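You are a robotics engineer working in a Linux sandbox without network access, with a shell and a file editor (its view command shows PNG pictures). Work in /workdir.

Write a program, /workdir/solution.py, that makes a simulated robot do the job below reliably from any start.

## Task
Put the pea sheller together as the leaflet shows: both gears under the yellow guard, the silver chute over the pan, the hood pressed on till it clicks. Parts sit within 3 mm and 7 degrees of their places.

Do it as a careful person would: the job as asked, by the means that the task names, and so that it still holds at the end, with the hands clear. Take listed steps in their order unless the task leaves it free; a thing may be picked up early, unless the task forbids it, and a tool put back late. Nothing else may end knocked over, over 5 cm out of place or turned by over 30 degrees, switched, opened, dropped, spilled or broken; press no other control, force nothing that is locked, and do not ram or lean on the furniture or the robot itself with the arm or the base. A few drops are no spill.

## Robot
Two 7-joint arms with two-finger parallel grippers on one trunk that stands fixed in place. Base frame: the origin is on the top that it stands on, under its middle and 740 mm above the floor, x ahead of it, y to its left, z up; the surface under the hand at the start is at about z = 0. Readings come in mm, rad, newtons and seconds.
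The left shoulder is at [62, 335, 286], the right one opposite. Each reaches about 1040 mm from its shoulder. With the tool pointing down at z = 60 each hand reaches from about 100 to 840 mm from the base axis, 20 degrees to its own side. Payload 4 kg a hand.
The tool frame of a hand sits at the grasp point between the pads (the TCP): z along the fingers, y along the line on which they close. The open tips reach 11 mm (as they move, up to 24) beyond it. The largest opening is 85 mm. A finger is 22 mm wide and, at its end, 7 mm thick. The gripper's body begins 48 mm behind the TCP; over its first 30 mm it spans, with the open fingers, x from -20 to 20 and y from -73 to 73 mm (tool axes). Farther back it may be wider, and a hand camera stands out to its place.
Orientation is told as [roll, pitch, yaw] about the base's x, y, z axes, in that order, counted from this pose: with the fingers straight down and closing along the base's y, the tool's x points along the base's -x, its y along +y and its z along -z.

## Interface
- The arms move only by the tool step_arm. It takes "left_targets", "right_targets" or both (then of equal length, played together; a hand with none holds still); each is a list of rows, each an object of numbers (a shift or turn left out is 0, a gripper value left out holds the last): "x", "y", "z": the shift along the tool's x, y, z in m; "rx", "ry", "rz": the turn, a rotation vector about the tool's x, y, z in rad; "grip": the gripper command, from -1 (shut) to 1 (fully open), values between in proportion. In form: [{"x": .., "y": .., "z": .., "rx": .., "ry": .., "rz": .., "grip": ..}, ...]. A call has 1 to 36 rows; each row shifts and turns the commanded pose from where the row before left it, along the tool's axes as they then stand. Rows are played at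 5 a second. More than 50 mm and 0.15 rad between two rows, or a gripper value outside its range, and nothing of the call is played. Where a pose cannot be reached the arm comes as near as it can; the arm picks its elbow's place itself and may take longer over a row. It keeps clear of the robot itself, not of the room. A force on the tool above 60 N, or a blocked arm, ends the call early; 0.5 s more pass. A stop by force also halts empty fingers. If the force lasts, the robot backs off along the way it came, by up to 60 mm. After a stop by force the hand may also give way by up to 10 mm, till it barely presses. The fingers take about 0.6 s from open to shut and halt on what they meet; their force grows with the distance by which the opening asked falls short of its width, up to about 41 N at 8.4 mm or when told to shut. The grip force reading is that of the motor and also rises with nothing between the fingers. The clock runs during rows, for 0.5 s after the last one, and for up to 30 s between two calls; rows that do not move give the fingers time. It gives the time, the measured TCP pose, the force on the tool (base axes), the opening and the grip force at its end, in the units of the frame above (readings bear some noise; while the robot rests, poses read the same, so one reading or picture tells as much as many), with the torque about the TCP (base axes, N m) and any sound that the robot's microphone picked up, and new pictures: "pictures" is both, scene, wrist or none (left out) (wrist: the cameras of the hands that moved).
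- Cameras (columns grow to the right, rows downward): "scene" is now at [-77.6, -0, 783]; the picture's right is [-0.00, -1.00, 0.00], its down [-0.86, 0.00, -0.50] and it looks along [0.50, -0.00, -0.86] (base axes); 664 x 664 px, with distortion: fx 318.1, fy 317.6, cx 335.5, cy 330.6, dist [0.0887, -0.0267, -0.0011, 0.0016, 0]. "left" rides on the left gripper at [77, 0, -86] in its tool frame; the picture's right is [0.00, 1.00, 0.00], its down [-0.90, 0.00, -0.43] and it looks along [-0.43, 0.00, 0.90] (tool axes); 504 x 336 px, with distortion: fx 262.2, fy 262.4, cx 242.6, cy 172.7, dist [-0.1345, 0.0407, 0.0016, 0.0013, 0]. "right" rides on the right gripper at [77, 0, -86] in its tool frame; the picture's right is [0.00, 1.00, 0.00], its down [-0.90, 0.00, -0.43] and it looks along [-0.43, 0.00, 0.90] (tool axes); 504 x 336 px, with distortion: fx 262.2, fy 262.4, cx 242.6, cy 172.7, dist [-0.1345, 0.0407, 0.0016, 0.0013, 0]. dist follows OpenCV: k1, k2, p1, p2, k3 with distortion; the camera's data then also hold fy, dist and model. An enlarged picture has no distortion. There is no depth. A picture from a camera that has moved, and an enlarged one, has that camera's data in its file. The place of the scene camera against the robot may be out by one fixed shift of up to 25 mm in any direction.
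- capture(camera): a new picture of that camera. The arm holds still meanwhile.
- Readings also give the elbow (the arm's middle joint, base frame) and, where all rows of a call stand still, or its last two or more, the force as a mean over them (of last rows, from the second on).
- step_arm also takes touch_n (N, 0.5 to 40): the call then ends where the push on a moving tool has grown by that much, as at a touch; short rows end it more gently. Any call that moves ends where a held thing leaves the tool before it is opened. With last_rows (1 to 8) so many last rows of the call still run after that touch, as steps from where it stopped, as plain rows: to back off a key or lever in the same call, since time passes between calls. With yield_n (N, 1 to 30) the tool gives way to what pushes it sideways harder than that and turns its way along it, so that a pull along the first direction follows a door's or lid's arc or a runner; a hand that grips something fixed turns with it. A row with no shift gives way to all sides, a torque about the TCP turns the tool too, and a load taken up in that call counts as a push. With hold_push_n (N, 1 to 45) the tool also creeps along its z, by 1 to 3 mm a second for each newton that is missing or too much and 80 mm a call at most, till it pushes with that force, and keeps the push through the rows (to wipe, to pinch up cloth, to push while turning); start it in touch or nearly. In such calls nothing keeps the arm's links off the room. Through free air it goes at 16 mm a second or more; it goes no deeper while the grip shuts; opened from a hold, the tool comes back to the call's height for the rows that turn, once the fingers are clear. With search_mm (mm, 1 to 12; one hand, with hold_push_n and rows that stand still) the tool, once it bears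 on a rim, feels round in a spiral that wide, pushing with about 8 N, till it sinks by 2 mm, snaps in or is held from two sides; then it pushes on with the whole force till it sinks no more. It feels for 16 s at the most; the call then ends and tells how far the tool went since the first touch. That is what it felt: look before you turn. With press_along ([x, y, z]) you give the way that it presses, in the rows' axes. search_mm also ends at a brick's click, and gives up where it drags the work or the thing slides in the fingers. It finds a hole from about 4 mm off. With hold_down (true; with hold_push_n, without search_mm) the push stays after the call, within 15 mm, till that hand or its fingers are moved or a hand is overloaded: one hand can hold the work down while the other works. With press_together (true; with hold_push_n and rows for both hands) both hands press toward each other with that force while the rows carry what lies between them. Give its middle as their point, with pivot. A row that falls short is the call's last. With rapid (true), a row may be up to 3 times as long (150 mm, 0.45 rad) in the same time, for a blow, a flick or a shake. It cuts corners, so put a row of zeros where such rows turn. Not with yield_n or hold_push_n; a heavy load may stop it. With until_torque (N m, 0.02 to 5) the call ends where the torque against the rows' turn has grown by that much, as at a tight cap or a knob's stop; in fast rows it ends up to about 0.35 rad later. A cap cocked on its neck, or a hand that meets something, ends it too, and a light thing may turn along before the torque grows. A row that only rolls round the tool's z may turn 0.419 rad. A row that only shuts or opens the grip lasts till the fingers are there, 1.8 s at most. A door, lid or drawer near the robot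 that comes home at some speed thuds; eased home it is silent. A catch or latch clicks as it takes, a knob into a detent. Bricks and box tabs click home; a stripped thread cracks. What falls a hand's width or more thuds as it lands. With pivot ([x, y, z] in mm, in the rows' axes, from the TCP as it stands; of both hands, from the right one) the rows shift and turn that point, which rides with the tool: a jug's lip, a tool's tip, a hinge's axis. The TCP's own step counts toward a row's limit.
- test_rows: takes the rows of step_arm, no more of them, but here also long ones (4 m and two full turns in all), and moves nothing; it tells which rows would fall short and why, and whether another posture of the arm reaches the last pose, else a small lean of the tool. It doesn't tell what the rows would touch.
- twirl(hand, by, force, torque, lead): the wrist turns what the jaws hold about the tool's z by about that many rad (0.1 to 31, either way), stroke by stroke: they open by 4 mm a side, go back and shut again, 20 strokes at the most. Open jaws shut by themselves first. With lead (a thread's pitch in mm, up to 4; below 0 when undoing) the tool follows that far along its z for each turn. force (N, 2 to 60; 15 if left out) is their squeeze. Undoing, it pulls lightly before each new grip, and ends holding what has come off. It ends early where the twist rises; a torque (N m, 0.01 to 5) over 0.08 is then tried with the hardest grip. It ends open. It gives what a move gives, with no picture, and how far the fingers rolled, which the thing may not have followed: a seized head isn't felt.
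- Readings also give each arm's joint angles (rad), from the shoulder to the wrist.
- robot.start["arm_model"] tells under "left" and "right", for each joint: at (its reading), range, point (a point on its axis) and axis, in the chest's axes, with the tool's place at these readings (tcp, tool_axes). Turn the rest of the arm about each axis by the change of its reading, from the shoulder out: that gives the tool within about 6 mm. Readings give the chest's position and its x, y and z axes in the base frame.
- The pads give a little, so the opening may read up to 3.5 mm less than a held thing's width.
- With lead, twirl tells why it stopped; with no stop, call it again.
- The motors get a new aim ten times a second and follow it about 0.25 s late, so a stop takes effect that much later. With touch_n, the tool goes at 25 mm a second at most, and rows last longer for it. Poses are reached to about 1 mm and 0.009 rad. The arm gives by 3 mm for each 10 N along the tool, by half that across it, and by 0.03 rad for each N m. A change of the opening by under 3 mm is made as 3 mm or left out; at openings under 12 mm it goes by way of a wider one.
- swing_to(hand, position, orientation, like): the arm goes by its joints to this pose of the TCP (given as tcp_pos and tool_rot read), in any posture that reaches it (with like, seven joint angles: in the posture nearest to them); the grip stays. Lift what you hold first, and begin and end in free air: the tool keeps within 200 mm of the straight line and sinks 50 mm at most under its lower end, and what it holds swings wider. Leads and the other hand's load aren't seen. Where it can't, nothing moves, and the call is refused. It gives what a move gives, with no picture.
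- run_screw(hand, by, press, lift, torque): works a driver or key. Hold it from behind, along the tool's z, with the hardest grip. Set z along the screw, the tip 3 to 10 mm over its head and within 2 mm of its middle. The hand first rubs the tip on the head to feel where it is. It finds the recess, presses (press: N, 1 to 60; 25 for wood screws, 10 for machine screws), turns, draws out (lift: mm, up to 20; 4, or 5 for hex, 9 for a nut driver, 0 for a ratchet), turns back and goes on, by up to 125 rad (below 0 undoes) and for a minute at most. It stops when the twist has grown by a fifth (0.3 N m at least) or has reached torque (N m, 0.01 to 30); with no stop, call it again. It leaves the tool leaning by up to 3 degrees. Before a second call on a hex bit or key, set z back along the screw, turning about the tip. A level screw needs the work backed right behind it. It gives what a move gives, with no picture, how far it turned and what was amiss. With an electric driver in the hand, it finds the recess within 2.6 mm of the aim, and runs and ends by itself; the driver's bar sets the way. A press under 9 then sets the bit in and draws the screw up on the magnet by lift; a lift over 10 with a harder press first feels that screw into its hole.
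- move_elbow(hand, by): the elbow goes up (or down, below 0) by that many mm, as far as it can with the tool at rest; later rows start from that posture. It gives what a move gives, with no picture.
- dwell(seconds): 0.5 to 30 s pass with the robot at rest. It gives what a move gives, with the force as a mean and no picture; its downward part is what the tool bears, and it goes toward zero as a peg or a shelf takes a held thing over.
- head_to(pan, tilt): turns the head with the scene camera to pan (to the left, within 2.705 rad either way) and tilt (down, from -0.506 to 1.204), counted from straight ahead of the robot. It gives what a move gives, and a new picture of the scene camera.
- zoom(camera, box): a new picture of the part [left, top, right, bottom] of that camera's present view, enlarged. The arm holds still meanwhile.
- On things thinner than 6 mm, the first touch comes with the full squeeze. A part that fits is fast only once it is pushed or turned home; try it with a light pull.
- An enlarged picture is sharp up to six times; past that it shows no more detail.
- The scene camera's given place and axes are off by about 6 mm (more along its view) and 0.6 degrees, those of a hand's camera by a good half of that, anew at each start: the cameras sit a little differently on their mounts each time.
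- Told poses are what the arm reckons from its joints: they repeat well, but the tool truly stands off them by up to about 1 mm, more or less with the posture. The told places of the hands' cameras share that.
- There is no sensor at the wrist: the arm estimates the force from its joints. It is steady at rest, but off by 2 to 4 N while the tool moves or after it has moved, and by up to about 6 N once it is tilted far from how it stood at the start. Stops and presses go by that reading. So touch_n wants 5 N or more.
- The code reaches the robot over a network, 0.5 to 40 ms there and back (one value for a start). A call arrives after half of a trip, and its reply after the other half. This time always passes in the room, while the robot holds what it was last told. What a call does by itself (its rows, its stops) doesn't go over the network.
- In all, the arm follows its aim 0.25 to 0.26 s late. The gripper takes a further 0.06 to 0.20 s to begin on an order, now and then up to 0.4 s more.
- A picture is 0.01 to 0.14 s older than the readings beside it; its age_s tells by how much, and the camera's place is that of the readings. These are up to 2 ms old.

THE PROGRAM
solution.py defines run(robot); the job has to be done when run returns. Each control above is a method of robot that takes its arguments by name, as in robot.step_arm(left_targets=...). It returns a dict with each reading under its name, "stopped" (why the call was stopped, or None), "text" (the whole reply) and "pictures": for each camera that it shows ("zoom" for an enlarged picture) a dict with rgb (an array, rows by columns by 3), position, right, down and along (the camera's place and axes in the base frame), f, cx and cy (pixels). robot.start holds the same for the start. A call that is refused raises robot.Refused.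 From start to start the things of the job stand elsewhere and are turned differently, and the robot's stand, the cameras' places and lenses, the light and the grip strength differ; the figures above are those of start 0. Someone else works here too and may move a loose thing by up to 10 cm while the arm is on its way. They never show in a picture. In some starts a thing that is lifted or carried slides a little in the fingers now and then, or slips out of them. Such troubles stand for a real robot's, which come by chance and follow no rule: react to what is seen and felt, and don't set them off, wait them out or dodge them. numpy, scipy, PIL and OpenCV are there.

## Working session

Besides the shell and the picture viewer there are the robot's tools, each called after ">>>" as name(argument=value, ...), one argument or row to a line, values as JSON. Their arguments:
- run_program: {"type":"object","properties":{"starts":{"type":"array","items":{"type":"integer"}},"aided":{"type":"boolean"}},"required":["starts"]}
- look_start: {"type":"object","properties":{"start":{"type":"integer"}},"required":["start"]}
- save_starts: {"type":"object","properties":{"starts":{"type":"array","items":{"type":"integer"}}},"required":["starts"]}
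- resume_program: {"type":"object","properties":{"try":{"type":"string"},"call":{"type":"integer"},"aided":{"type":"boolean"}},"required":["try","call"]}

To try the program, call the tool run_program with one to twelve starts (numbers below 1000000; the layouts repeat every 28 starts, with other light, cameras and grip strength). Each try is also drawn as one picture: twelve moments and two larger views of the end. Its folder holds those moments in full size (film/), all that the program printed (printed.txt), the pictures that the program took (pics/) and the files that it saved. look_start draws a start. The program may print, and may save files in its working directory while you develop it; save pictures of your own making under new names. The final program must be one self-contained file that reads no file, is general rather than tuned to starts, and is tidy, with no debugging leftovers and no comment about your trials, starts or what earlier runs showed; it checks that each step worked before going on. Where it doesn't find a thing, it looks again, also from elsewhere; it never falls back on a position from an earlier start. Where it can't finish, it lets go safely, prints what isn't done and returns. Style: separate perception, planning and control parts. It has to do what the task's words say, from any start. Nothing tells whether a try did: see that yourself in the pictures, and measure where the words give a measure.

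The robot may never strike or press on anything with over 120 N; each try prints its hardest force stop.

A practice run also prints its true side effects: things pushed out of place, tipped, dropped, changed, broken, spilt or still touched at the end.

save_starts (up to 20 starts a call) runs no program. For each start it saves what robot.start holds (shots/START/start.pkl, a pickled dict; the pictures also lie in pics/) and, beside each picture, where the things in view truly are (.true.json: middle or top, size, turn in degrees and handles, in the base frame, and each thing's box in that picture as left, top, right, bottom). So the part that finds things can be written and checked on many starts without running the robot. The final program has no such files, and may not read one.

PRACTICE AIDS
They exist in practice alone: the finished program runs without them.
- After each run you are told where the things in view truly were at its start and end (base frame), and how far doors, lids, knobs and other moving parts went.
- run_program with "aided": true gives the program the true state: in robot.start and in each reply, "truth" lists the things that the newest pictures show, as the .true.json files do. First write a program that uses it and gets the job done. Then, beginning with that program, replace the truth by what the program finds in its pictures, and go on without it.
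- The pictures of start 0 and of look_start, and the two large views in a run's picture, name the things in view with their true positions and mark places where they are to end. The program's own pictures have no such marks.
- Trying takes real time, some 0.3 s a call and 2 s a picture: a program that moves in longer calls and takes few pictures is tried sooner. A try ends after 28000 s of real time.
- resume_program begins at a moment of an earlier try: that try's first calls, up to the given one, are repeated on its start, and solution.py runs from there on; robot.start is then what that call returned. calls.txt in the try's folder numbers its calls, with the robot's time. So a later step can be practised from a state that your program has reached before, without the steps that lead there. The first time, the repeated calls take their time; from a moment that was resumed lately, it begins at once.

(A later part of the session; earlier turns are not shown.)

```bash
cd /workdir; sed -n 1,340p src/40_planning.py
```

```text
# =============================================================================================
# Planning: the arms' geometry, grasps and routes
# =============================================================================================

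HANDS = ('left', 'right')
TOOL_DOWN = np.diag([-1., 1., -1.])
LIMB_RADIUS = 48.0


@functools.cache
def draw_limb(length):
    angles = np.arange(8) * np.pi / 4
    return Shape([Prism(2, np.c_[np.cos(angles), np.sin(angles)] * (LIMB_RADIUS + 3), -40, length + 40)], 40)


class Chain:
    """The joints of one arm, from the robot's own model of it."""

    def __init__(self, model, chest):
        self.zero, self.limits = np.array(model['at']), np.array(model['range'])
        self.points, self.axes = apply(chest, model['point']), unit(np.array(model['axis']) @ chest[:3, :3].T)
        self.tool = chest @ pose(model['tcp'], Rotation.from_matrix(np.transpose(model['tool_axes'])).as_matrix())
        self.cross = np.array([np.cross(np.eye(3), axis) for axis in self.axes])
        self.shoulder = np.r_[self.points[0, :2], self.points[1, 2]]
        self.side = np.sign(self.shoulder[1])
        self.wrist = apply(inverse(self.tool), self.points[5])
        self.span = np.linalg.norm(np.diff(self.points[[1, 3, 5]], axis=0), axis=1).sum()
        self._postures = {}

    def forward(self, joints):
        """The tool's pose, and a point and the direction of each joint's axis."""
        angles = (joints - self.zero)[:, None, None]
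        links = np.tile(np.eye(4), (7, 1, 1))
        links[:, :3, :3] += np.sin(angles) * self.cross + (1 - np.cos(angles)) * self.cross @ self.cross
        links[:, :3, 3] = self.points - np.einsum('nij,nj->ni', links[:, :3, :3], self.points)
        for k in range(1, 7):
            links[k] = links[k - 1] @ links[k]
        points = np.einsum('nij,nj->ni', links[:, :3, :3], self.points) + links[:, :3, 3]
        return links[6] @ self.tool, points, np.einsum('nij,nj->ni', links[:, :3, :3], self.axes)

    def follow(self, joints, goal):
        """The joints after a short move to a pose, made with the least motion as the robot makes it;
        None if the pose is out of reach that way."""
        for _ in range(25):
            tool, points, axes = self.forward(joints)
            error = np.r_[(goal[:3, 3] - tool[:3, 3]) / 1000, cv2.Rodrigues(goal[:3, :3] @ tool[:3, :3].T)[0][:, 0]]
            if np.abs(error).max() < 5e-4:
                return joints
            jacobian = np.vstack([np.cross(axes, tool[:3, 3] - points).T / 1000, axes.T])
            for _ in range(2):
                step = jacobian.T @ np.linalg.solve(jacobian @ jacobian.T + 2e-5 * np.eye(6), error)
                stopped = np.where(step > 0, joints >= self.limits[:, 1], joints <= self.limits[:, 0])
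                if not stopped.any():
                    break
                jacobian[:, stopped] = 0
            joints = np.clip(joints + step * min(1, .12 / np.abs(step).max()), *self.limits.T)
        return None

    def bearing(self, point):
        """The angle from straight ahead at which a point lies from the shoulder, toward the other arm."""
        return -self.side * np.arctan2(*(point - self.shoulder)[1::-1])

    def posture(self, tool):
        """Joints, elbow up, that hold the hand at about a pose, however it is rolled; None if there are none."""
        key = (*np.round(tool[:3, 3] / 15), *np.round(tool[:3, 2] * 12))
        if key not in self._postures:
            plain = np.array([self.bearing(apply(tool, self.wrist)), .6, 0, 1.5, 0, 1, 0])
            axes = self.forward(plain)[0][:3, :3]
            self._postures[key] = self.follow(plain, pose(tool[:3, 3], rotation_between(axes[:, 2], tool[:3, 2]) @ axes))
        return self._postures[key]

    def roll_after(self, joints, spin, goal):
        """About where the last joint stands once the hand has gone to a goal, spinning so far about the upright."""
        swing = self.bearing(apply(goal, self.wrist)) - self.bearing(self.skeleton(joints)[3])
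        return joints[6] - swing - self.side * spin

    def slack(self, joints):
        """How far the joint that is nearest to its end still is from it."""
        return np.min(np.abs(joints[:, None] - self.limits))

    def skeleton(self, joints):
        """Foot, shoulder, elbow, wrist and the back of the hand."""
        tool, points, _ = self.forward(joints)
        return np.array([self.shoulder * (1, 1, 0), self.shoulder, points[3], points[5], apply(tool, -180 * Z)])

    def bodies(self, joints, width, blur):
        """The whole arm with its hand."""
        bones = self.skeleton(joints)
        limbs = [Body(draw_limb(round(np.linalg.norm(b - a), -1)), pose(a, rotation_between(Z, unit(b - a))), blur)
                 for a, b in zip(bones, bones[1:])]
        return limbs + [Body(draw_hand(round(width)), self.forward(joints)[0], blur)]


def thing_at(kind, at):
    return Thing(kind.shape, at, kind=kind)


def footprint(body):
    """The corners of the patch of table that a body covers."""
    corners = apply(body.pose, body.shape.verts)[:, :2]
    return list(corners[ConvexHull(corners).vertices])


def ringed(points, radius):
    return [point[:2] + radius * way[:2] for point in points for way in (X, -X, Y, -Y)]


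def depth_within(sides, points):
    """How far the points lie inside a convex outline on the table."""
    return -np.max(points[:, :2] @ sides[:, :2].T + sides[:, 2], axis=1)


class Bench:
    """What is known of the table and of the things on it."""

    def __init__(self, arms):
        self.frame = None
        self.loose, self.seated = [], []
        self.ground = []        # the corners of the frame and of the places from which parts were taken
        self.taken = []         # those parts, as they lay
        self._feet = [arm.chain.shoulder[:2] for arm in arms] + [np.array([-30, 0])]
        self._air = [point for arm in arms for point in (*arm.chain.skeleton(arm.joints)[:, :2],
                                                         *ringed(arm.chain.skeleton(arm.ready), 20))]
        self._outlines = {}

    def outlines(self):
        """The outline of what is known to be table, and that of the space which is known to be free of walls."""
        key = (len(self.ground), *self.loose)
        if key not in self._outlines:
            used = self.ground + [corner for thing in self.loose if thing.kind is not LEAFLET
                                  for corner in footprint(thing)]
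            table = self._feet + used + [leaflet.centre[:2] for leaflet in self.known(LEAFLET)]
            air = self._air + ringed(used, 50) + ringed(table, 20)
            self._outlines = {key: (ConvexHull(table).equations, ConvexHull(air).equations)}
        return self._outlines[key]

    def within_table(self, points):
        return depth_within(self.outlines()[0], points)

    def overhang(self, points):
        return -depth_within(self.outlines()[1], points).min()

    def bodies(self, but=None):
        return [body for body in (self.frame, *self.loose, *self.seated) if body not in (None, but)]

    def add(self, kind, at):
        self.loose.append(thing_at(kind, at))

    def take(self, thing):
        self.loose.remove(thing)
        self.taken.append(thing)
        self.ground += footprint(thing)

    def known(self, kind):
        return [thing for thing in self.loose if thing.kind is kind]

    def missing(self, kind):
        return kind.count - sum(thing.kind is kind for thing in self.loose + self.seated)

    def seat(self, step):
        return self.frame.pose @ pose(step.seat)

    def sitter(self, step):
        """The thing in a step's seat, or None."""
        return next((thing for thing in self.seated if gap_between(thing.pose, self.seat(step)) < 1), None)

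    def unseat(self, step, at):
        self.seated.remove(self.sitter(step))
        self.add(step.kind, at)

    def on_board(self, points):
        local, board = apply(inverse(self.frame.pose), points), FRAME.shape
        return np.all((local[..., :2] > board.lo[:2]) & (local[..., :2] < board.hi[:2]), axis=-1)


@dataclass(eq=False)
class Grasp:
    pinch: Pinch
    closing: np.ndarray     # the tool's pose in the part's axes as the jaws begin to close
    held: np.ndarray        # the same once the part has turned square with the pads
    cost: float


@dataclass(eq=False)
class Laying:
    """A way to lay a held part down."""
    down: np.ndarray        # the side on which it comes to rest
    rest: np.ndarray        # its pose then
    release: np.ndarray     # its pose when it is let go, from which it may tip over into the other
    cost: float

    def moved(self, by):
        return replace(self, rest=by @ self.rest, release=by @ self.release)


@dataclass(eq=False)
class Load:
    kind: Kind
    grip: np.ndarray        # the part's pose in the tool's axes
    width: float


@dataclass(eq=False)
class Transfer:
    """How to bring a thing to its seat or, where that can't be done at once, to a better place on the table."""
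    arm: object
    thing: Thing
    grasp: Grasp
    opening: float
    path: list              # from where the hand is to where it looks at the thing
    lift: list              # the shifts by which it is raised from where it lies
    target: np.ndarray      # its pose when it is let go
    laying: Laying          # None if that is in its seat


def lean_of(tool):
    return np.arccos(np.clip(-tool[2, 2], -1, 1))


def awkwardness(lean):
    """A cost for a hand that leans; from an eighth of a turn on, the arm can do so in few places."""
    return 1.2 * abs(lean) + 12 * max(0, abs(lean) - .75) ** 2


def height_of(tool, width):
    """How high above the table the hand's lowest point is."""
    return tool[2, 3] + np.min(draw_hand(round(width)).verts @ tool[2, :3])


def manner_of(grasp):
    """How the hand is turned against the part, roughly."""
    return tuple(np.round(grasp.closing[:3, :3], 1).flat)


def either_way(amounts):
    return dict.fromkeys(sign * amount for amount in amounts for sign in SIDES)


def bites(kind, pinch, held):
    """Whether both pads get enough of a part."""
    x, y, z = apply(inverse(held), kind.shape.skin).T
    covered = (np.abs(x) < 11) & (z < tip_reach(pinch.width) - .5)
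    least = 18 / (2 * kind.shape.step) ** 2
    return all(np.sum(covered & (side * y > pinch.width / 2 - 2)) > least for side in SIDES)


@functools.cache
def grasps_of(kind, down):
    """All grasps of a part that lies with that side down, the easiest first."""
    down, grasps = np.array(down), []
    floor = np.max(kind.shape.verts @ down)
    for pinch in kind.pinches:
        cant = abs(pinch.axis @ down)
        if cant > .85:
            continue
        point = np.array(pinch.point, float)
        sink = unit(down - pinch.axis * (pinch.axis @ down))
        depths = list(dict.fromkeys(min(depth, floor - point @ down - 3.2) for depth in pinch.depths))
        for side, tilt, depth, slide in itertools.product(SIDES, np.radians(np.arange(-66, 67, 11)), depths,
                                                          either_way(pinch.slides)):
            across = side * pinch.axis
            ahead = np.cross(across, sink)
            along = sink * np.cos(tilt) + ahead * np.sin(tilt)
            tips = sink * (depth - 11 * abs(np.sin(tilt))) + ahead * (slide + 7 * np.sin(tilt))
            tips = point + (along * depth if pinch.radial else tips)
            held = pose(tips - along * tip_reach(pinch.width), np.c_[np.cross(across, along), across, along])
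            cost = pinch.cost + 2 * cant + awkwardness(tilt) + .35 * depths.index(depth) + .3 * np.sqrt(abs(slide))
            if height_of(kind.resting(down, 0, 0, 0) @ held, pinch.width) > 1.5 and bites(kind, pinch, held):
                grasps += [Grasp(pinch, turned_about(held, point, down * skew), held, cost + 3 * abs(skew))
                           for skew in either_way(pinch.skews)]
    return sorted(grasps, key=lambda grasp: grasp.cost)


def layings(kind, held, width, most_fall):
    """The ways to lay down a part that is held so, with its middle over the origin. Where the hand would have to
    lean far the part may be let go tilted, and where the hand can't get low enough it falls a little."""
    for down, rest in kind.rests:
        lean, way = lean_of(rest @ held), unit((rest @ held)[:3, 2] * (1, 1, 0))
        releases = [rest]
        if .8 < lean < 2 and len(kind.downs) > 2:
            edge, limit = kind.tipping(rest, way)
            releases.append(turned_about(rest, edge, np.cross(Z, way) * np.clip(limit - .35, 0, lean - .5)))
        for release in releases:
            tool, tilt = release @ held, angle_between(rest, release)
            fall = max(0, 2 - height_of(tool, width))
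            if lean_of(tool) < 1.2 and fall < most_fall:
                cost = awkwardness(lean_of(tool)) + 2 * abs(tool[2, 1]) + 2.5 * tilt + .3 * fall
                yield Laying(down, rest, shifted(release, Z * fall), cost - 8 * kind.readiness(down))


@functools.cache
def layings_after(kind, down, grasp):
    """The ways to lay a part down again after a grasp, with the same side down or with a readier one."""
    return [laying for laying in layings(kind, grasp.held, grasp.pinch.width, 3.5)
            if laying.down @ down > .99 or kind.readiness(laying.down) > kind.readiness(np.array(down)) + .3]


@functools.cache
def handiest(kind, down):
    """The few grasps, each with the hand turned differently, that best help a part on."""
    moves = sorted(((grasp.cost + laying.cost, grasp) for grasp in grasps_of(kind, down)
                    for laying in layings_after(kind, down, grasp)), key=lambda move: move[0])
    best = {}
    for cost, grasp in moves:
        if cost < moves[0][0] + 1:
            best.setdefault(manner_of(grasp), grasp)
    return list(best.values())[:4]


def spin_between(a, b):
    """The turn about the upright that takes one pose nearest to the other."""
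    change = b[:3, :3] @ a[:3, :3].T
    return np.arctan2(change[1, 0] - change[0, 1], change[0, 0] + change[1, 1])


def backed(tool, distance):
    return tool @ pose(-distance * Z)


def between(start, goal, longest, widest=.14):
    """Poses along the straight way to the goal, no more than so far and so wide apart."""
    count = int(np.ceil(max(1, gap_between(start, goal) / longest, angle_between(start, goal) / widest)))
    return [part_way(start, goal, share) for share in np.arange(1, count + 1) / count]


def crossing(corners, start, goal, spin):
    """Waypoints along a line through the corners, on which the tool spins about the upright as it tilts."""
    tilt = rotvec_of(start[:3, :3].T @ turn(-Z * spin) @ goal[:3, :3])
    lengths = np.cumsum(np.r_[0, np.linalg.norm(np.diff(corners, axis=0), axis=1) + 1])
    knots = lengths / lengths[-1]
    count = max(1, int(np.ceil((abs(spin) + np.linalg.norm(tilt)) / .8)))
    return [pose([np.interp(share, knots, column) for column in np.transpose(corners)],
                 turn(Z * spin * share) @ start[:3, :3] @ turn(tilt * share))
            for share in np.unique(np.round(np.r_[knots, np.arange(count) / count], 3))]


@functools.cache
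def feelers(shape, most):
```

```bash
cd /workdir; sed -n 340,660p src/40_planning.py
```

```text
def feelers(shape, most):
    """Points that stand for a shape in tests for collisions."""
    return np.vstack([shape.verts, thinned(shape.points, most), thinned(shape.skin, most)])


def hand_points(width, load, most):
    points = feelers(draw_hand(round(width)), most)
    return np.vstack([points, apply(load.grip, feelers(load.kind.shape, most))]) if load else points


LOOK_BACK = 90.0        # how far short of a grasp the hand stops to look
ELBOW_ROOM = 130.0      # from how far off a neighbour may be in the way of a grasp
HOVER = 14.0            # how far above the mouth of its seat a part is looked at


class Planner:
    """Finds grasps and routes that keep clear of all that is known. 'confirm' asks the robot about a path."""

    def __init__(self, arms, bench, confirm):
        self.arms, self.bench, self.confirm = arms, bench, confirm
        self.leeway = 3         # how far a limb may stand out of the space that is known to be free of walls

    def obstacles(self, arm, but=None, parked=True):
        """All that an arm has to keep clear of, with the other arm parked or where it now is."""
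        other, = (other for other in self.arms if other is not arm)
        return self.bench.bodies(but) + (other.parked if parked else other.bodies()) + [Body(HEAD_POST, np.eye(4))]

    @staticmethod
    def hand_clearance(tool, width, obstacles, load=None, most=1500):
        points = apply(tool, hand_points(width, load, most))
        lo, hi = points.min(0), points.max(0)
        return min([lo[2], 20.0] + [body.clearance(points) for body in obstacles if body.near(lo - 20, hi + 20)])

    def limbs_clear(self, arm, joints, obstacles):
        bones = arm.chain.skeleton(joints)[1:]
        balls = np.vstack([np.linspace(a, b, 8) for a, b in zip(bones, bones[1:])])[2:]
        lo, hi = balls.min(0) - 80, balls.max(0) + 80
        overhang = self.bench.overhang(bones)
        inside = overhang < self.leeway or overhang < self.bench.overhang(arm.chain.skeleton(arm.joints)[1:]) + 2
        return inside and lo[2] > -15 and all(body.clearance(balls, LIMB_RADIUS) > 8
                                              for body in obstacles if body.near(lo, hi))

    def can_hold(self, arm, tool, obstacles):
        """Whether the arm, elbow up, has room to hold its hand at a pose."""
        joints = arm.chain.posture(tool)
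        return joints is not None and self.limbs_clear(arm, joints, obstacles)

    def trace(self, arm, joints, waypoints, obstacles, width=None, load=None, margin=0.0):
        """The joints after a path, or None if it is out of reach or blocked. Without a width the hand isn't tested."""
        for start, goal in zip(waypoints, waypoints[1:]):
            for tool in between(start, goal, 30, .15):
                slack, joints = arm.chain.slack(joints), arm.chain.follow(joints, tool)
                if joints is None or arm.chain.slack(joints) < .03 < slack or not self.limbs_clear(arm, joints, obstacles):
                    return None
                if width is not None and self.hand_clearance(tool, width, obstacles + [arm.foot], load, 150) < margin:
                    return None
        return joints

    def routes(self, arm, joints, start, goal, obstacles, width, load=None):
        """Ways through free air, each with the joints at its end: up, across and down, the lowest first."""
        if gap_between(start, goal) < 45 and angle_between(start, goal) < .5:
            end = self.trace(arm, joints, [start, goal], obstacles, width, None, 1)
            if end is not None:
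                yield [goal], end
        hang = max(-np.min(hand_points(width, load, 150) @ tool[2, :3]) for tool in (start, goal))
        spin = spin_between(start, goal)
        spins = sorted((spin, spin - np.copysign(2 * np.pi, spin)),
                       key=lambda turning: abs(arm.chain.roll_after(joints, turning, goal)) // 2.8 + abs(turning) / 7)
        for turning, detour, height in itertools.product(spins, (False, True), (105, 172, 290, 45)):
            if abs(arm.chain.roll_after(joints, turning, goal)) > 3.9:
                continue
            up, over = (shifted(tool, Z * max(0, height + hang - tool[2, 3])) for tool in (start, goal))
            hub = np.r_[350, .3 * arm.chain.shoulder[1], max(up[2, 3], over[2, 3])]
            across = crossing([up[:3, 3]] + [hub] * detour + [over[:3, 3]], start, goal, turning)
            end = self.trace(arm, joints, [start, up], obstacles)
            if end is not None:
                end = self.trace(arm, end, across, obstacles, width, load, 15)
            if end is not None:
                end = self.trace(arm, end, [over, goal], obstacles, width, load, 2)
            if end is not None and np.all(np.abs(end[::2]) < arm.chain.limits[::2, 1] - .15):
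                yield across + [goal], end

    def route(self, arm, goal):
        """A way from where the hand is to a pose, or None."""
        obstacles = self.obstacles(arm, parked=False)
        for path, _ in self.routes(arm, arm.joints, arm.tool, goal, obstacles, arm.width, arm.load):
            if self.confirm(arm, path):
                return path
        return None

    def way_back(self, arm):
        """A way to the porch that begins by going back along the hand's trail, raised clear of things; or None."""
        obstacles, path, joints = self.obstacles(arm, parked=False), [arm.tool], arm.joints
        for past in arm.trail[::-1][:20]:
            for raised in (shifted(past, Z * rise) for rise in (0, 30, 70, 130)):
                end = self.trace(arm, joints, [path[-1], raised], obstacles, arm.width, arm.load, 8)
                if end is not None:
                    path, joints = path + [raised], end
                    for onward, _ in self.routes(arm, joints, raised, arm.porch, obstacles, arm.width, arm.load):
                        if self.confirm(arm, path[1:] + onward):
                            return path[1:] + onward
                    break
        return None

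    def way_out(self, arm):
        """A straight way to where the joints can swing freely back to their usual posture, or None."""
        obstacles = self.obstacles(arm, parked=False)
        for rise, share in itertools.product((220, 140, 70, 0), (0, .3)):
            up = shifted(arm.tool, Z * rise)
            path = [up, shifted(up, (arm.home - up)[:3, 3] * share)]
            joints = self.trace(arm, arm.joints, [arm.tool] + path, obstacles)
            if joints is not None and self.confirm(arm, path) and all(
                    self.limbs_clear(arm, posture, obstacles)
                    and self.hand_clearance(arm.chain.forward(posture)[0], arm.width, obstacles, arm.load, 150) > 15
                    for posture in np.linspace(joints, arm.ready, 25)):
                return path
        return None

    def way_home(self, arm):
        """A way to where the joints can swing home that takes no more leeway than it must, or None."""
        usual, path = self.leeway, None
        for self.leeway in (usual, 12, 30, 70):
            path = path or self.route(arm, arm.porch) or self.way_out(arm) or self.way_back(arm)
        self.leeway = usual
        return path

    @staticmethod
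    def strain(arm, tool):
        """A cost for a pose that rises toward the ends of the arm's reach."""
        reach = np.linalg.norm(apply(tool, arm.chain.wrist) - arm.chain.shoulder)
        if not 258 < reach < arm.chain.span - 8:
            return np.inf
        return reach / 1500 + max(0, 310 - reach) / 100 + max(0, reach - arm.chain.span + 50) / 40

    def opening_for(self, arm, thing, grasp):
        """How wide to open for a grasp, or None if there is no room for it."""
        obstacles = self.obstacles(arm, thing)
        tool, width = thing.pose @ grasp.closing, grasp.pinch.width
        if not self.can_hold(arm, tool, obstacles):
            return None
        obstacles.append(arm.foot)
        askew = angle_between(grasp.closing, grasp.held)
        if self.hand_clearance(tool, width, obstacles) < 1.5:
            return None
        if askew > .05:
            squared = apply(tool @ inverse(grasp.held), feelers(thing.shape, 150))
            if min(body.clearance(squared) for body in obstacles) < 2:
                return None
        for spare, margin in ((22, 2.5), (14, 2.5), (8, 1.5)):
            opening = min(85, width + spare + 40 * askew)
            ways = (tool, backed(tool, 25), backed(tool, 55), shifted(tool, 30 * Z), shifted(tool, 70 * Z))
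            if (self.hand_clearance(tool, opening, [thing]) > 1.5
                    and all(self.hand_clearance(at, opening, obstacles) > margin for at in ways)):
                return opening
        return None

    def picks(self, things):
        """All grasps of these things that are within reach, with their costs."""
        for thing in things:
            down, thing.pose = thing.kind.down_of(thing.pose)
            for grasp, arm in itertools.product(grasps_of(thing.kind, tuple(down)), self.arms):
                tool = thing.pose @ grasp.closing
                cost = grasp.cost + self.strain(arm, tool) + .08 * abs(spin_between(arm.tool, tool))
                if cost < np.inf:
                    at_hand = gap_between(arm.tool, backed(tool, LOOK_BACK)) < 30
                    yield cost - .4 * at_hand, arm, thing, grasp

    def seat_poses(self, step):
        return [self.bench.seat(step) @ way for way in step.turns]

    def can_seat(self, arm, step, target, held, width, margin=1.9):
        """Whether the hand has room to set a part at its seat and to let go of it."""
        tool = shifted(target @ held, Z * step.drop)
        obstacles = [self.bench.frame, *self.bench.seated]
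        return (self.strain(arm, tool) < np.inf
                and all(self.hand_clearance(shifted(tool, Z * up), width + spare, obstacles) > margin
                        for up, spare in ((0, 0), (0, 8), (12, 8), (30, 8))))

    def lift(self, tool, load, obstacles):
        """Shifts that raise a load clear: straight up or, from under an overhang, sideways first; or None."""
        def clearance(shift):
            return self.hand_clearance(shifted(tool, shift), load.width, obstacles, load, 300)
        least = min(1, clearance(5 * Z)) - 1
        for reach, angle in [(0, 0), *itertools.product((15, 35), np.arange(8) * np.pi / 4)]:
            aside = turn(Z * angle) @ (reach, 0, 5)
            if all(clearance(aside + Z * rise) > least + reach / 15 for rise in (0, 20, 40, 65, 90)):
                return [5 * Z, aside] * bool(reach) + [aside + 20 * Z]
        return None

    def carry(self, arm, thing, grasp, opening, target, hover, laying=None):
        """A transfer by this grasp, if the arm can make all of it."""
        tool, load = thing.pose @ grasp.closing, Load(thing.kind, inverse(grasp.held), grasp.pinch.width)
        end, others = target @ grasp.held, self.obstacles(arm, thing)
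        lift = self.can_hold(arm, end, others) and self.lift(tool, load, others)
        if not lift:
            return None
        look, lifted, above = backed(tool, LOOK_BACK), shifted(tool, lift[-1]), shifted(end, Z * hover)
        for path, joints in itertools.islice(self.routes(arm, arm.joints, arm.tool, look, others + [thing], opening), 2):
            joints = self.trace(arm, joints, [look, tool, lifted], others)
            if joints is None:
                continue
            for onward, last in itertools.islice(self.routes(arm, joints, lifted, above, others, load.width, load), 2):
                if (self.trace(arm, last, [above, end], others) is not None
                        and self.confirm(arm, path + [tool] + onward + [end])):
                    return Transfer(arm, thing, grasp, opening, path, lift, target, laying)
        return None

    def first_of(self, options, attempt):
        """What 'attempt' makes of the cheapest option that has room at both ends. An option is a cost, an arm, a
        thing, a grasp and an aim; after one has failed, those that only hold the part a little differently are left."""
        opening_for, failed = functools.cache(self.opening_for), set()
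        for _, arm, thing, grasp, aim in sorted(options, key=lambda option: option[0]):
            manner = (arm, thing, id(getattr(aim, 'rest', aim)), manner_of(grasp))
            opening = manner not in failed and opening_for(arm, thing, grasp)
            transfer = opening and attempt(arm, thing, grasp, opening, aim)
            if transfer:
                return transfer
            if opening and transfer is None:
                failed.add(manner)
        return None

    def direct(self, step, picks):
        """A transfer straight into the frame."""
        def attempt(arm, thing, grasp, opening, target):
            return (self.can_seat(arm, step, target, grasp.held, grasp.pinch.width)
                    and self.carry(arm, thing, grasp, opening, target, step.mouth + HOVER - step.seat[2]))
        options = []
        for (cost, arm, thing, grasp), target in itertools.product(picks, self.seat_poses(step)):
            tool = target @ grasp.held
            if lean_of(tool) < step.lean:
                cost += lean_of(tool) + self.strain(arm, tool) + .08 * abs(spin_between(thing.pose @ grasp.held, tool))
                options += [(cost, arm, thing, grasp, target)] * int(cost < np.inf)
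        return self.first_of(options, attempt)

    def can_take(self, kind, down, at, obstacles):
        """Whether a part that lies at a pose has plenty of room for one of its handiest grasps."""
        tools = [(at @ grasp.held, min(85, grasp.pinch.width + 30)) for grasp in handiest(kind, tuple(down))]
        return any(self.hand_clearance(shifted(tool, 6 * Z), width, obstacles, most=150) > 7
                   and any(self.strain(arm, tool) < .6 and self.can_hold(arm, tool, [self.bench.frame])
                           for arm in self.arms) for tool, width in tools)

    def spots(self, arm, load, laying, near, but=None, away_from=None):
        """That way to lay a load down, moved to each free place on the table where the hand can do so and the part
        can be taken again, unlike any where it has lain before. The roomy places come first."""
        kind, held, width = load.kind, inverse(load.grip), min(85, load.width + 20)
        grid = np.stack(np.meshgrid(np.arange(140, 720, 35), np.arange(-600, 500, 35)), axis=-1).reshape(-1, 2)
        reach = np.min([np.linalg.norm(grid - other.chain.shoulder[:2], axis=1) for other in self.arms], axis=0)
        grid = grid[(self.bench.within_table(grid) > 15) & (reach > 270) & (reach < 650)]
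        if away_from:
            grid = grid[np.linalg.norm(grid - away_from.centre[:2], axis=1) > ELBOW_ROOM + kind.shape.radius]
        others = self.obstacles(arm, but)
        obstacles = others + [arm.foot]
        former = [thing.pose for thing in self.bench.taken + [but] if thing and thing.kind is kind]
        for room, (x, y) in itertools.product((18, 6), grid[np.argsort(np.linalg.norm(grid - near[:2, 3], axis=1))]):
            if min(body.clearance(np.array([(x, y, 10.)]), 18) for body in obstacles) < room:
                continue
            spots = [laying.moved(planar(x, y, yaw)) for yaw in np.arange(12) * np.pi / 6]
            for spot in sorted(spots, key=lambda spot: angle_between(spot.release @ held, near)):
                points, tool = apply(spot.rest, feelers(kind.shape, 150)), spot.release @ held
                if (self.strain(arm, tool) < .6 and self.bench.within_table(points).min() > room - 18
                        and all(gap_between(spot.rest, at) > 60 or angle_between(spot.rest, at) > .7 for at in former)
                        and self.can_hold(arm, tool, others)
                        and min(body.clearance(points) for body in obstacles) > room
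                        and self.hand_clearance(backed(tool, 30), width, obstacles, most=150) > room / 2
                        and self.hand_clearance(shifted(tool, 4 * Z), width, obstacles, most=150) > 3
                        and self.can_take(kind, spot.down, spot.rest, obstacles)):
                    yield spot

    def indirect(self, picks, away_from=None):
        """A transfer to a place on the table from which the part is easier to take, turned upright if it isn't."""
        def attempt(arm, thing, grasp, opening, laying):
            load = Load(thing.kind, inverse(grasp.held), grasp.pinch.width)
            spots = self.spots(arm, load, laying, thing.pose @ grasp.closing, thing, away_from)
            transfers = (self.carry(arm, thing, grasp, opening, spot.release, 25, spot)
                         for spot in itertools.islice(spots, 0, 12, 3))
            return next(filter(None, transfers), None)
        options = []
        for thing, group in itertools.groupby(picks, lambda pick: pick[2]):
            down = tuple(thing.kind.down_of(thing.pose)[0])
            options += [(cost + laying.cost, arm, thing, grasp, laying) for cost, arm, _, grasp in group
                        for laying in layings_after(thing.kind, down, grasp)]
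        return self.first_of(options, attempt)

    def way_down(self, arm):
        """A way for a hand to lay down what it holds, or None."""
        load = arm.load
        ways = layings(load.kind, inverse(load.grip), load.width, 20)
        for laying in sorted(ways, key=lambda laying: laying.cost):
            for spot in itertools.islice(self.spots(arm, load, laying, arm.tool), 0, 60, 3):
                if self.route(arm, shifted(spot.release @ inverse(load.grip), 25 * Z)):
                    return spot
        return None

    def transfer(self, step, things):
        picks = list(self.picks(things))
        return self.direct(step, picks) or self.indirect(picks)

    def clearing(self, thing, neighbours):
        """A transfer that takes one of these neighbours away from a thing that is hemmed in, the nearest first."""
        points = apply(thing.pose, feelers(thing.shape, 150))
        for other in sorted(neighbours, key=lambda other: np.linalg.norm(points - other.centre, axis=1).min()):
            transfer = self.indirect(self.picks([other]), thing)
            if transfer:
                return transfer
        return None

    @staticmethod
    def lookouts(arm, target, distance, bearings):
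        """Poses from which the hand's camera looks at a point, turned by these angles from its shoulder's line."""
        toward = np.arctan2(*(target - arm.chain.shoulder)[1::-1])
        for bearing, tilt in bearings:
            tool = pose(rotation=turn(Z * (toward + bearing * arm.chain.side)) @ TOOL_DOWN @ turn(Y * tilt))
            yield shifted(tool, target - apply(tool @ arm.mount, distance * Z))
```

```bash
cd /workdir; cat src/50_control.py; cat dev/debug.py; cat dev/build.sh
```

```text
# =============================================================================================
# Control: the arms and the cameras
# =============================================================================================

def tool_pose(position, angles):
    return pose(position, Rotation.from_euler('xyz', angles).as_matrix() @ TOOL_DOWN)


def camera_pose(picture):
    axes = np.c_[picture['right'], picture['down'], picture['along']]
    return pose(picture['position'], Rotation.from_matrix(axes).as_matrix())


class Arm:
    """One arm: what was last read of it, and what it holds."""

    def __init__(self, name, start):
        self.name = name
        self.chain = Chain(start['arm_model'][name], pose(start['chest position'], np.transpose(start['chest axes'])))
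        self.ready = np.array([.1, .1, 0, 1.1, 0, 1.65, 1.57])
        self.home = self.chain.forward(self.ready)[0]
        self.porch = self.chain.forward(self.ready + .5 * np.eye(7)[0])[0]     # from here the joints swing home
        self.parked = self.chain.bodies(self.ready, 85, 8)
        self.foot = self.parked[0]
        self.load = None
        self.trail = []             # the waypoints that the hand has passed since it was last at home
        self.bias = np.zeros(3)     # from where the joints say that the tool is, to where it is
        self.read(start)
        self.aim = self.tool
        self.mount = inverse(self.tool) @ camera_pose(start['pictures'][name])

    def read(self, reply):
        self.tool = tool_pose(self.bias + reply[f'{self.name}_tcp_pos'], reply[f'{self.name}_tool_rot'])
        self.joints = np.array(reply[f'{self.name}_joint angles'], float)
        self.width = float(np.clip(reply[f'{self.name}_gripper_width'], 0, 85))
        self.force = np.array(reply[f'{self.name}_force'], float)
        self._bodies = None

    def sent_to(self, aim):
        """Keep track of the commanded pose, from which rows count. It isn't told, but each call ends close to it."""
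        close = gap_between(aim, self.tool) < 2.5 and angle_between(aim, self.tool) < .025
        self.aim = part_way(aim, self.tool, .15 if close else 1)

    def correct(self, shift):
        """From now on, take the tool to be that far across the table from where it was thought to be."""
        shift = shift * (1, 1, 0)
        self.bias, self.tool, self.aim = self.bias + shift, shifted(self.tool, shift), shifted(self.aim, shift)

    @property
    def at_home(self):
        return gap_between(self.tool, self.home) < 15

    def bodies(self):
        self._bodies = self._bodies or self.chain.bodies(self.joints, self.width, 8)
        return self._bodies

    def hand(self):
        return Body(draw_hand(round(self.load.width if self.load else self.width)), self.tool, .8)

    def held(self):
        return Body(self.load.kind.shape, self.tool @ self.load.grip, 1)


class Rig:
    """The robot's controls, in poses instead of rows."""

    def __init__(self, robot):
        self.robot = robot
        self.arms = [Arm(name, robot.start) for name in HANDS]
        self.heard = ''
        self.blocked = False        # whether the room stopped an arm in the last rows played

    def call(self, control, **arguments):
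        reply = getattr(self.robot, control)(**arguments)
        for arm in self.arms:
            if f'{arm.name}_tcp_pos' in reply:
                arm.read(reply)
        self.heard += str(reply.get('heard') or '')
        return reply

    @staticmethod
    def rows(start, poses):
        steps = [inverse(a) @ b for a, b in zip([start] + poses, poses)]
        return [dict(zip(('x', 'y', 'z', 'rx', 'ry', 'rz'), map(float, np.r_[step[:3, 3] / 1000, rotvec_of(step)])))
                for step in steps]

    def reaches(self, arm, waypoints):
        """Whether the robot says that the arm can follow a path once the other one is parked."""
        try:
            reply = self.robot.test_rows(**{f'{arm.name}_targets': self.rows(arm.aim, waypoints[:36])})
        except self.robot.Refused:
            return False
        in_the_way = 'other arm' in reply['text'] and not all(other.at_home for other in self.arms if other is not arm)
        return in_the_way or 'fall short' not in reply['text']

    def play(self, arm, poses, **options):
        """Go through the poses, one a row; whether that ended unhindered."""
        for first in range(0, len(poses), 36):
            batch = poses[first:first + 36]
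            stopped = self.call('step_arm', **{f'{arm.name}_targets': self.rows(arm.aim, batch)}, **options)['stopped']
            arm.sent_to(arm.tool if stopped else batch[-1])
            self.blocked = 'blocked' in (stopped or '')
            if stopped:
                return False
        return True

    def travel(self, arm, waypoints, stride=47):
        """Go along straight lines through free air, halting at corners; whether the hand got there.
        An arm that is blocked on the way goes back a little."""
        poses, ends = [], [arm.aim] + waypoints
        arm.trail = ends[:-1] if arm.at_home else arm.trail + ends[:-1]
        for index, (start, goal) in enumerate(zip(ends, waypoints)):
            if gap_between(start, goal) > .02 or angle_between(start, goal) > .001:
                poses += between(start, goal, stride)
                onward = ends[min(index + 2, len(waypoints))] - goal
                if gap_between(start, goal) > 8 and unit((goal - start)[:3, 3]) @ unit(onward[:3, 3]) < .8:
                    poses.append(goal)
        unhindered = self.play(arm, poses or waypoints[-1:])
        if self.blocked and poses:
            passed = np.argmin([gap_between(at, arm.tool) + 300 * angle_between(at, arm.tool) for at in poses])
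            self.play(arm, between(arm.aim, (ends[:1] * 2 + poses)[passed], 20))
            self.blocked = True
        return unhindered and gap_between(arm.tool, waypoints[-1]) < 6 and angle_between(arm.tool, waypoints[-1]) < .05

    def settle(self, arm):
        """Swing the joints back to their usual posture, with the hand at home."""
        angles = Rotation.from_matrix(arm.home[:3, :3] @ TOOL_DOWN.T).as_euler('xyz')
        with contextlib.suppress(self.robot.Refused):
            self.call('swing_to', hand=arm.name, position=(arm.home[:3, 3] - arm.bias).tolist(),
                      orientation=angles.tolist(), like=arm.ready.tolist())
            arm.sent_to(arm.home)

    def feel(self, arm, goal, stride, touch):
        """Go slowly to a pose, and stop if the push on the tool grows by 'touch' newtons."""
        return self.play(arm, between(arm.aim, goal, stride), touch_n=touch)

    def set_jaws(self, arm, width):
        self.call('step_arm', **{f'{arm.name}_targets': [{'grip': float(np.clip(width / 42.5 - 1, -1, 1))}]})

    def open_to(self, arm, width):
        if abs(arm.width - width) > 3:
            self.set_jaws(arm, width)

    def probe(self, arm):
        """With a part caught on a rim, feel round in a spiral until it sinks."""
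        self.call('step_arm', **{f'{arm.name}_targets': [{'z': 0.0}] * 5}, hold_push_n=12, search_mm=4,
                  press_along=(-arm.tool[2, :3]).tolist())
        arm.sent_to(arm.tool)

    def press(self, arm, newtons):
        """Push along the tool with that force. The arm gives, so the commanded pose then lies well past the tool."""
        self.call('step_arm', **{f'{arm.name}_targets': [{'z': 0.0}] * 12}, hold_push_n=newtons)
        arm.sent_to(arm.tool)

    def heard_click(self):
        return 'click' in self.heard or 'snap' in self.heard


class Cameras:
    """Takes enlarged pictures, with each camera's pose corrected by what has been learnt of its error."""

    def __init__(self, rig, bench):
        self.rig, self.bench = rig, bench
        self.lenses = rig.robot.start['pictures']
        self.errors = {name: np.eye(4) for name in self.lenses}

    def frame_of(self, name, camera, points):
        """The box in a camera's plain picture that holds these points."""
        lens = self.lenses[name]
        local = apply(inverse(camera @ self.errors[name]), points)
        flat = np.clip(local[:, :2] / np.maximum(local[:, 2:], 1), -1.1, 1.1)
        squared = np.sum(flat ** 2, axis=1, keepdims=True)
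        first, second = lens.get('dist', (0, 0))[:2]
        pixels = flat * (1 + first * squared + second * squared ** 2) * lens['f'] + (lens['cx'], lens['cy'])
        size = np.array(lens['rgb'].shape[1::-1])
        lo, hi = np.clip(pixels.min(0), 0, size), np.clip(pixels.max(0), 0, size)
        extent = size * np.clip(np.max((hi - lo) / size), .22, 1)
        corner = np.clip((lo + hi - extent) / 2, 0, size - extent)
        return corner, extent

    def take(self, name, corner, extent, hiders):
        size = np.tile(self.lenses[name]['rgb'].shape[1::-1], 2)
        frame = np.clip(np.r_[corner, corner + extent], 0, size)
        picture = self.rig.call('zoom', camera=name, box=[int(side) for side in frame])['pictures']['zoom']
        bias = sum(arm.bias for arm in self.rig.arms if arm.name == name)
        return View(picture['rgb'], picture['f'], (picture['cx'], picture['cy']),
                    shifted(camera_pose(picture), bias) @ self.errors[name], hiders)

    def tiled(self, name, corner, extent, hiders):
        return stitched([self.take(name, corner + extent / 2 * np.array(tile) - 4, extent / 2 + 8, hiders)
                         for tile in itertools.product((0, 1), repeat=2)])

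    def robot_bodies(self, but=None):
        return [Body(HEAD_POST, np.eye(4), 4)] + [body for arm in self.rig.arms if arm is not but for body in arm.bodies()]

    def overview(self):
        """The whole table, as the scene camera sees it."""
        corners = np.array([(x, y, 0) for x in (-40, 1090) for y in (-560, 520)])
        return self.tiled('scene', *self.frame_of('scene', camera_pose(self.lenses['scene']), corners), self.robot_bodies())

    def all_round(self, arm):
        """All that a hand's camera sees."""
        size = np.array(self.lenses[arm.name]['rgb'].shape[1::-1])
        return self.tiled(arm.name, np.zeros(2), size, self.robot_bodies(arm) + [arm.foot, arm.hand()])

    def close_up(self, arm, points, margin, but=None, fine=False):
        """The space round these points, as a hand's camera sees it."""
        around = (np.asarray(points)[:, None] + margin * np.vstack([np.eye(3), -np.eye(3)])).reshape(-1, 3)
        hiders = [arm.hand(), Body(HEAD_POST, np.eye(4), 2), arm.foot, *self.bench.bodies(but)]
        take = self.tiled if fine else self.take
        return take(arm.name, *self.frame_of(arm.name, arm.tool @ arm.mount, around), hiders)


# ======================= development wrapper (not part of the final program) =======================
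import pickle, time, os, traceback, builtins
np.set_printoptions(precision=2, suppress=True, linewidth=220)
_KINDS = {k.name: k for k in PARTS + (REST, LEAFLET, FRAME)}
class _P(pickle.Pickler):
    def persistent_id(self, o):
        if isinstance(o, Kind): return ('kind', o.name)
        if isinstance(o, Shape):
            for k in _KINDS.values():
                if k.shape is o: return ('shape', k.name)
            if o is HEAD_POST: return ('post', 0)
            return _MADE.get(id(o))
class _U(pickle.Unpickler):
    def find_class(self, m, n): return globals()[n] if n in ('View', 'Body', 'Thing', 'Sighting', 'Load') else super().find_class(m, n)
    def persistent_load(self, p):
        return {'kind': lambda n: _KINDS[n], 'shape': lambda n: _KINDS[n].shape, 'post': lambda n: HEAD_POST, 'hand': draw_hand, 'limb': draw_limb}[p[0]](p[1])
_MADE = {}
def _track(tag, f):
    def g(n):
        s = f(n); _MADE[id(s)] = (tag, n); return s
    return g
draw_hand, draw_limb = _track('hand', draw_hand), _track('limb', draw_limb)
def _plain(o):
    if isinstance(o, View): return ('View', o.rgb, o.f, o.middle, o.camera, [_plain(h) for h in o.hiders], o.light)
    if isinstance(o, Body): return ('Body', o.shape, o.pose, o.blur, getattr(o, 'kind', None))
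    if isinstance(o, Sighting): return ('Sighting', o.pose, o.score, o.shown, o.colours)
    if isinstance(o, (list, tuple)): return ('List', [_plain(x) for x in o])
    return None if callable(o) else o
def _back(o):
    if not isinstance(o, tuple): return o
    if o[0] == 'View': return View(*o[1:5], [_back(h) for h in o[5]], o[6])
    if o[0] == 'Body': return Thing(*o[1:])
    if o[0] == 'Sighting': return Sighting(*o[1:])
    return [_back(x) for x in o[1]]
def _load(path):
    with open(path, 'rb') as f:
        while True:
            try: yield _back(_U(f).load())
            except (EOFError, pickle.UnpicklingError): return
class _Spy:
    def __init__(s, robot):
        s.r, s.start, s.Refused, s.n, s.t, s.truth = robot, robot.start, robot.Refused, 0, 0, []
        s.log, s.cases, s.calls = open('log.txt', 'w'), open('cases.pkl', 'wb'), open('calls.pkl', 'wb')
        pickle.dump(robot.start, open('start.pkl', 'wb'))
    def say(s, *a): builtins.print(f'{s.t:6.1f} #{s.n:<3d}', *a, file=s.log, flush=True)
    def case(s, *a): _P(s.cases).dump(_plain(a)); s.cases.flush()
    def __getattr__(s, name):
        def call(**kw):
            try: r = getattr(s.r, name)(**kw)
            except s.Refused as e:
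                s.n += 1; s.say('   REFUSED', name, str(e)[:200]); raise
            s.n += 1; s.t = r.get('t', s.t)
            if name not in ('zoom', 'test_rows'): s.truth = []
            if r.get('pictures') and 'truth' in r: s.truth = s.truth + [t for t in r['truth'] if t['centre'] not in [u['centre'] for u in s.truth]]
            pickle.dump((s.n, name, kw, {k: v for k, v in r.items() if k != 'pictures'}), s.calls); s.calls.flush()
            if name == 'test_rows' and 'fall short' in r['text']: s.say('   test:', r['text'][:150])
            if r.get('stopped'): s.say('   STOP', r['stopped'], [(k, r[k]) for k in r if k.endswith('_force') and 'grip' not in k and k[:4] in str(kw)[:8]])
            extra = {k: v for k, v in r.items() if not k.startswith(('left', 'right', 'chest', 'head', 'every row')) and 'of its own' not in k and k not in ('t', 'text', 'stopped', 'truth', 'pictures')}
            if extra: s.say('   EXTRA', str(extra)[:260])
            return r
        return call
    def near(s, kind, at):
        name = 'roller hood' if kind is HOOD else kind.name; c = apply(at, kind.shape.centre)
        T = [t for t in s.truth if t['name'] == name]
        if not T: return ''
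        t = min(T, key=lambda t: np.linalg.norm(t['centre'] - c))
        return f"err {c - t['centre']} yaw {(np.degrees(yaw_of(at)) - t['yaw'] + 90) % 180 - 90:.1f} tilt {np.degrees(np.arccos(np.clip(at[2, 2], -1, 1))):.1f}/{t['tilt']}"
_run = run
def run(robot):
    spy = _Spy(robot); G = globals(); depth = [0]
    G['print'] = lambda *a: spy.say('PRINT', *a)
    def see(name, show):
        f = G[name]
        def g(*a):
            depth[0] += 1
            try: r = f(*a)
            finally: depth[0] -= 1
            if not depth[0] and show(a, r) is not None: spy.case(name, spy.n, a, r, {'t': spy.truth}); spy.say('  ', name, show(a, r))
            return r
        G[name] = g
    std = lambda a, r: f'{a[1].name} {r.score:.2f} shown {r.shown:.2f} at {apply(r.pose, a[1].shape.centre)} {spy.near(a[1], r.pose)}'
    see('locate_near', lambda a, r: std(a, r) + f' moved {gap_between(a[2], r.pose):.1f}')
    see('locate_lying', std); see('locate_knocked', std); see('locate_seated', lambda a, r: std(a, r) + f' off {apply(r.pose, a[1].shape.middle) - apply(a[2], a[1].shape.middle)}')
    see('locate_held', lambda a, r: std(a, r) + f' slid {a[2][:3, :3].T @ (r.pose - a[2] @ a[3])[:3, 3]} {np.degrees(rotvec_of(inverse(a[2]) @ r.pose @ inverse(a[3])))}')
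    see('refine', lambda a, r: f'frame {r.score:.2f} {(r.pose - a[2])[:3, 3]} {np.degrees(rotvec_of(inverse(a[2]) @ r.pose))}' if a[1] is FRAME.shape else None)
    see('calibrate', lambda a, r: f'{len(a[0])} views {r[2]:.2f} frame {r[0][:3, 3]} {np.degrees(rotvec_of(r[0]))} cam {r[1][:3, 3]} {np.degrees(rotvec_of(r[1]))}')
    see('discover_leaflet', lambda a, r: 'None' if r is None else f'{r[:3, 3]} {yaw_of(r):.2f} {spy.near(LEAFLET, r)}')
    d = G['discover']
    def discover(*a, **k):
        depth[0] += 1
        try: r = d(*a, **k)
        finally: depth[0] -= 1
        old = [c[1].pose for c in k.get('claims', ())]; R = r; r = [(t.kind, t.pose) for t in R]
        if any(a[1].values()): spy.say('   discover', 'missing', {q.name: n - sum(f is q for f, _ in r) for q, n in a[1].items() if n > sum(f is q for f, _ in r)}, *[f'{q.name} {apply(x, q.shape.centre).round()} {spy.near(q, x)};' for q, x in r if not any(x is o for o in old)])
        return R
    G['discover'] = discover
    def note(cls, name, before=None, after=None):
        f = getattr(cls, name, None)
        def g(self, *a, **k):
            if before: spy.say(name, before(self, *a, **k))
            r = f(self, *a, **k)
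            if after: spy.say('  ', name, after(self, r, *a, **k))
            return r
        if f: setattr(cls, name, g)
    def checkpoint(j, step):
        i = STEPS.index(step); b = j.bench
        with open(f'state{i}.pkl', 'wb') as f: _P(f).dump(_plain((spy.n, b.frame, b.loose, b.seated, np.array(b.ground), dict(j.scout.cameras.errors, bias=[a.bias for a in j.arms]))))
        return f'==== {i} {step.kind.name}'
    note(Job, 'fit', checkpoint)
    note(Job, 'pick', lambda j, t: f'{t.arm.name} {t.thing.kind.name} final={not t.laying} pinch {t.thing.kind.pinches.index(t.grasp.pinch)} lean {np.degrees(lean_of(t.thing.pose @ t.grasp.closing)):.0f} skew {angle_between(t.grasp.held, t.grasp.closing):.1f} open {t.opening:.0f}',
         lambda j, r, t: f'width {t.arm.width:.1f}/{t.grasp.pinch.width} q {t.arm.joints}')
    note(Rig, 'feel', None, lambda j, r, arm, goal, *a: f'{r} off {(arm.tool - goal)[:3, 3]} F {arm.force}')
    note(Rig, 'press', None, lambda j, r, arm, *a: f'{a} at {arm.tool[:3, 3]} F {arm.force}')
    note(Rig, 'settle', lambda j, arm: f'{arm.name} {arm.joints}', lambda j, r, arm: f'{arm.joints}')
    def travelled(j, r, arm, w, *a):
        return f'{arm.name} {r} to {w[-1][:3, 3]} off {(arm.tool - w[-1])[:3, 3]} {np.degrees(angle_between(arm.tool, w[-1])):.1f} w {arm.width:.1f}'
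    note(Rig, 'travel', None, travelled)
    for n in ('lay_down', 'put_back', 'press_home', 'recover', 'release'): note(Job, n, lambda *a, **k: '')
    note(Planner, 'way_back', None, lambda j, r, arm: f'{r is not None} {arm.joints}')
    for n in ('survey', 'search', 'face', 'inspect'): note(Scout, n, lambda *a, **k: '')
    note(Rig, 'probe', None, lambda j, r, arm: f'at {arm.tool[:3, 3]}')
    note(Planner, 'way_out', None, lambda j, r, arm: f'{r is not None} {arm.joints}')
    note(Cameras, 'overview', None, lambda j, r: spy.case('overview', spy.n, [r], None, {'t': spy.truth}))
    note(Cameras, 'all_round', None, lambda j, r, arm: spy.case('all_round', spy.n, [r], None, {'t': spy.truth}))
    if DROPS:
        # DROPS = (chance, most, radius about the frame, earliest steps to choose from)
        rng = np.random.default_rng(int(sum(robot.start['left_tcp_pos']) * 10 + robot.start['pictures']['scene']['f'] * 100)); play = Rig.play; plan = {}; jobs = []; init = Job.__init__
        Job.__init__ = lambda j, r: (init(j, r), jobs.append(j))[0]; first = rng.choice(DROPS[3])
        def dropping(rig, arm, poses, **o):
            b = jobs[0].bench
            if arm.load and not o and arm.load not in plan and len(b.seated) >= first and gap_between(poses[-1], arm.aim) > 60 and sum(plan.values()) < DROPS[1]:
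                near = [k for k, p in enumerate(poses[:33]) if np.linalg.norm((p - b.frame.pose)[:2, 3]) < DROPS[2]]
                plan[arm.load] = bool(near) and rng.random() < DROPS[0]
                if plan[arm.load]:
                    k = max(0, rng.choice(near) - 1); rows = rig.rows(arm.aim, poses[:k + 3]); rows[k]['grip'] = min(1., (arm.load.width + 8) / 42.5 - 1)
                    rig.call('step_arm', **{arm.name + '_targets': rows}); arm.sent_to(poses[:k + 3][-1])
                    spy.say('PRINT', 'PROVOKED', arm.load.kind.name[:6], (poses[k] - b.frame.pose)[:3, 3].round())
                    rig.set_jaws(arm, max(arm.load.width - arm.load.kind.squeeze, .3)); return False
            return play(rig, arm, poses, **o)
        Rig.play = dropping
    if RESUME:
        folder, index = RESUME; now = robot.start; spy.start = pickle.load(open(f'/workdir/runs/{folder}/start.pkl', 'rb'))
        def prepare(j):
            spy.n, frame, j.bench.loose, j.bench.seated, ground, j.scout.cameras.errors = next(_load(f'/workdir/runs/{folder}/state{index}.pkl'))
            j.bench.frame, j.bench.ground = Body(frame.shape, frame.pose), list(ground)
            j.scout.calibrated = list(j.arms)
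            for a, b in zip(j.arms, j.scout.cameras.errors.pop('bias', np.zeros((2, 3)))): a.correct(b)
            j.rig.call('step_arm', left_targets=[{'x': 0.}])
        Job.prepare = prepare; fit = Job.fit
        Job.fit = lambda j, step: fit(j, step) if STEPS.index(step) >= index else None
    if LAST is not None:
        fit2 = Job.fit; Job.fit = lambda j, step: fit2(j, step) if STEPS.index(step) <= LAST else None
    try: _run(spy)
    except Exception:
        spy.say(traceback.format_exc()); builtins.print(traceback.format_exc()[-400:])
    spy.say('END cpu', round(time.process_time()))
# build.sh [debug [RESUME [LAST]]]
cd /workdir; cat src/*.py > solution.py
if [ -n "$1" ]; then printf "\nRESUME = ${2:-None}\nLAST = ${3:-None}\nDROPS = ${DROPS:-0}\n" >> solution.py; cat dev/debug.py >> solution.py; fi
python -c "import ast;ast.parse(open('/workdir/solution.py').read())" && wc -l solution.py
```

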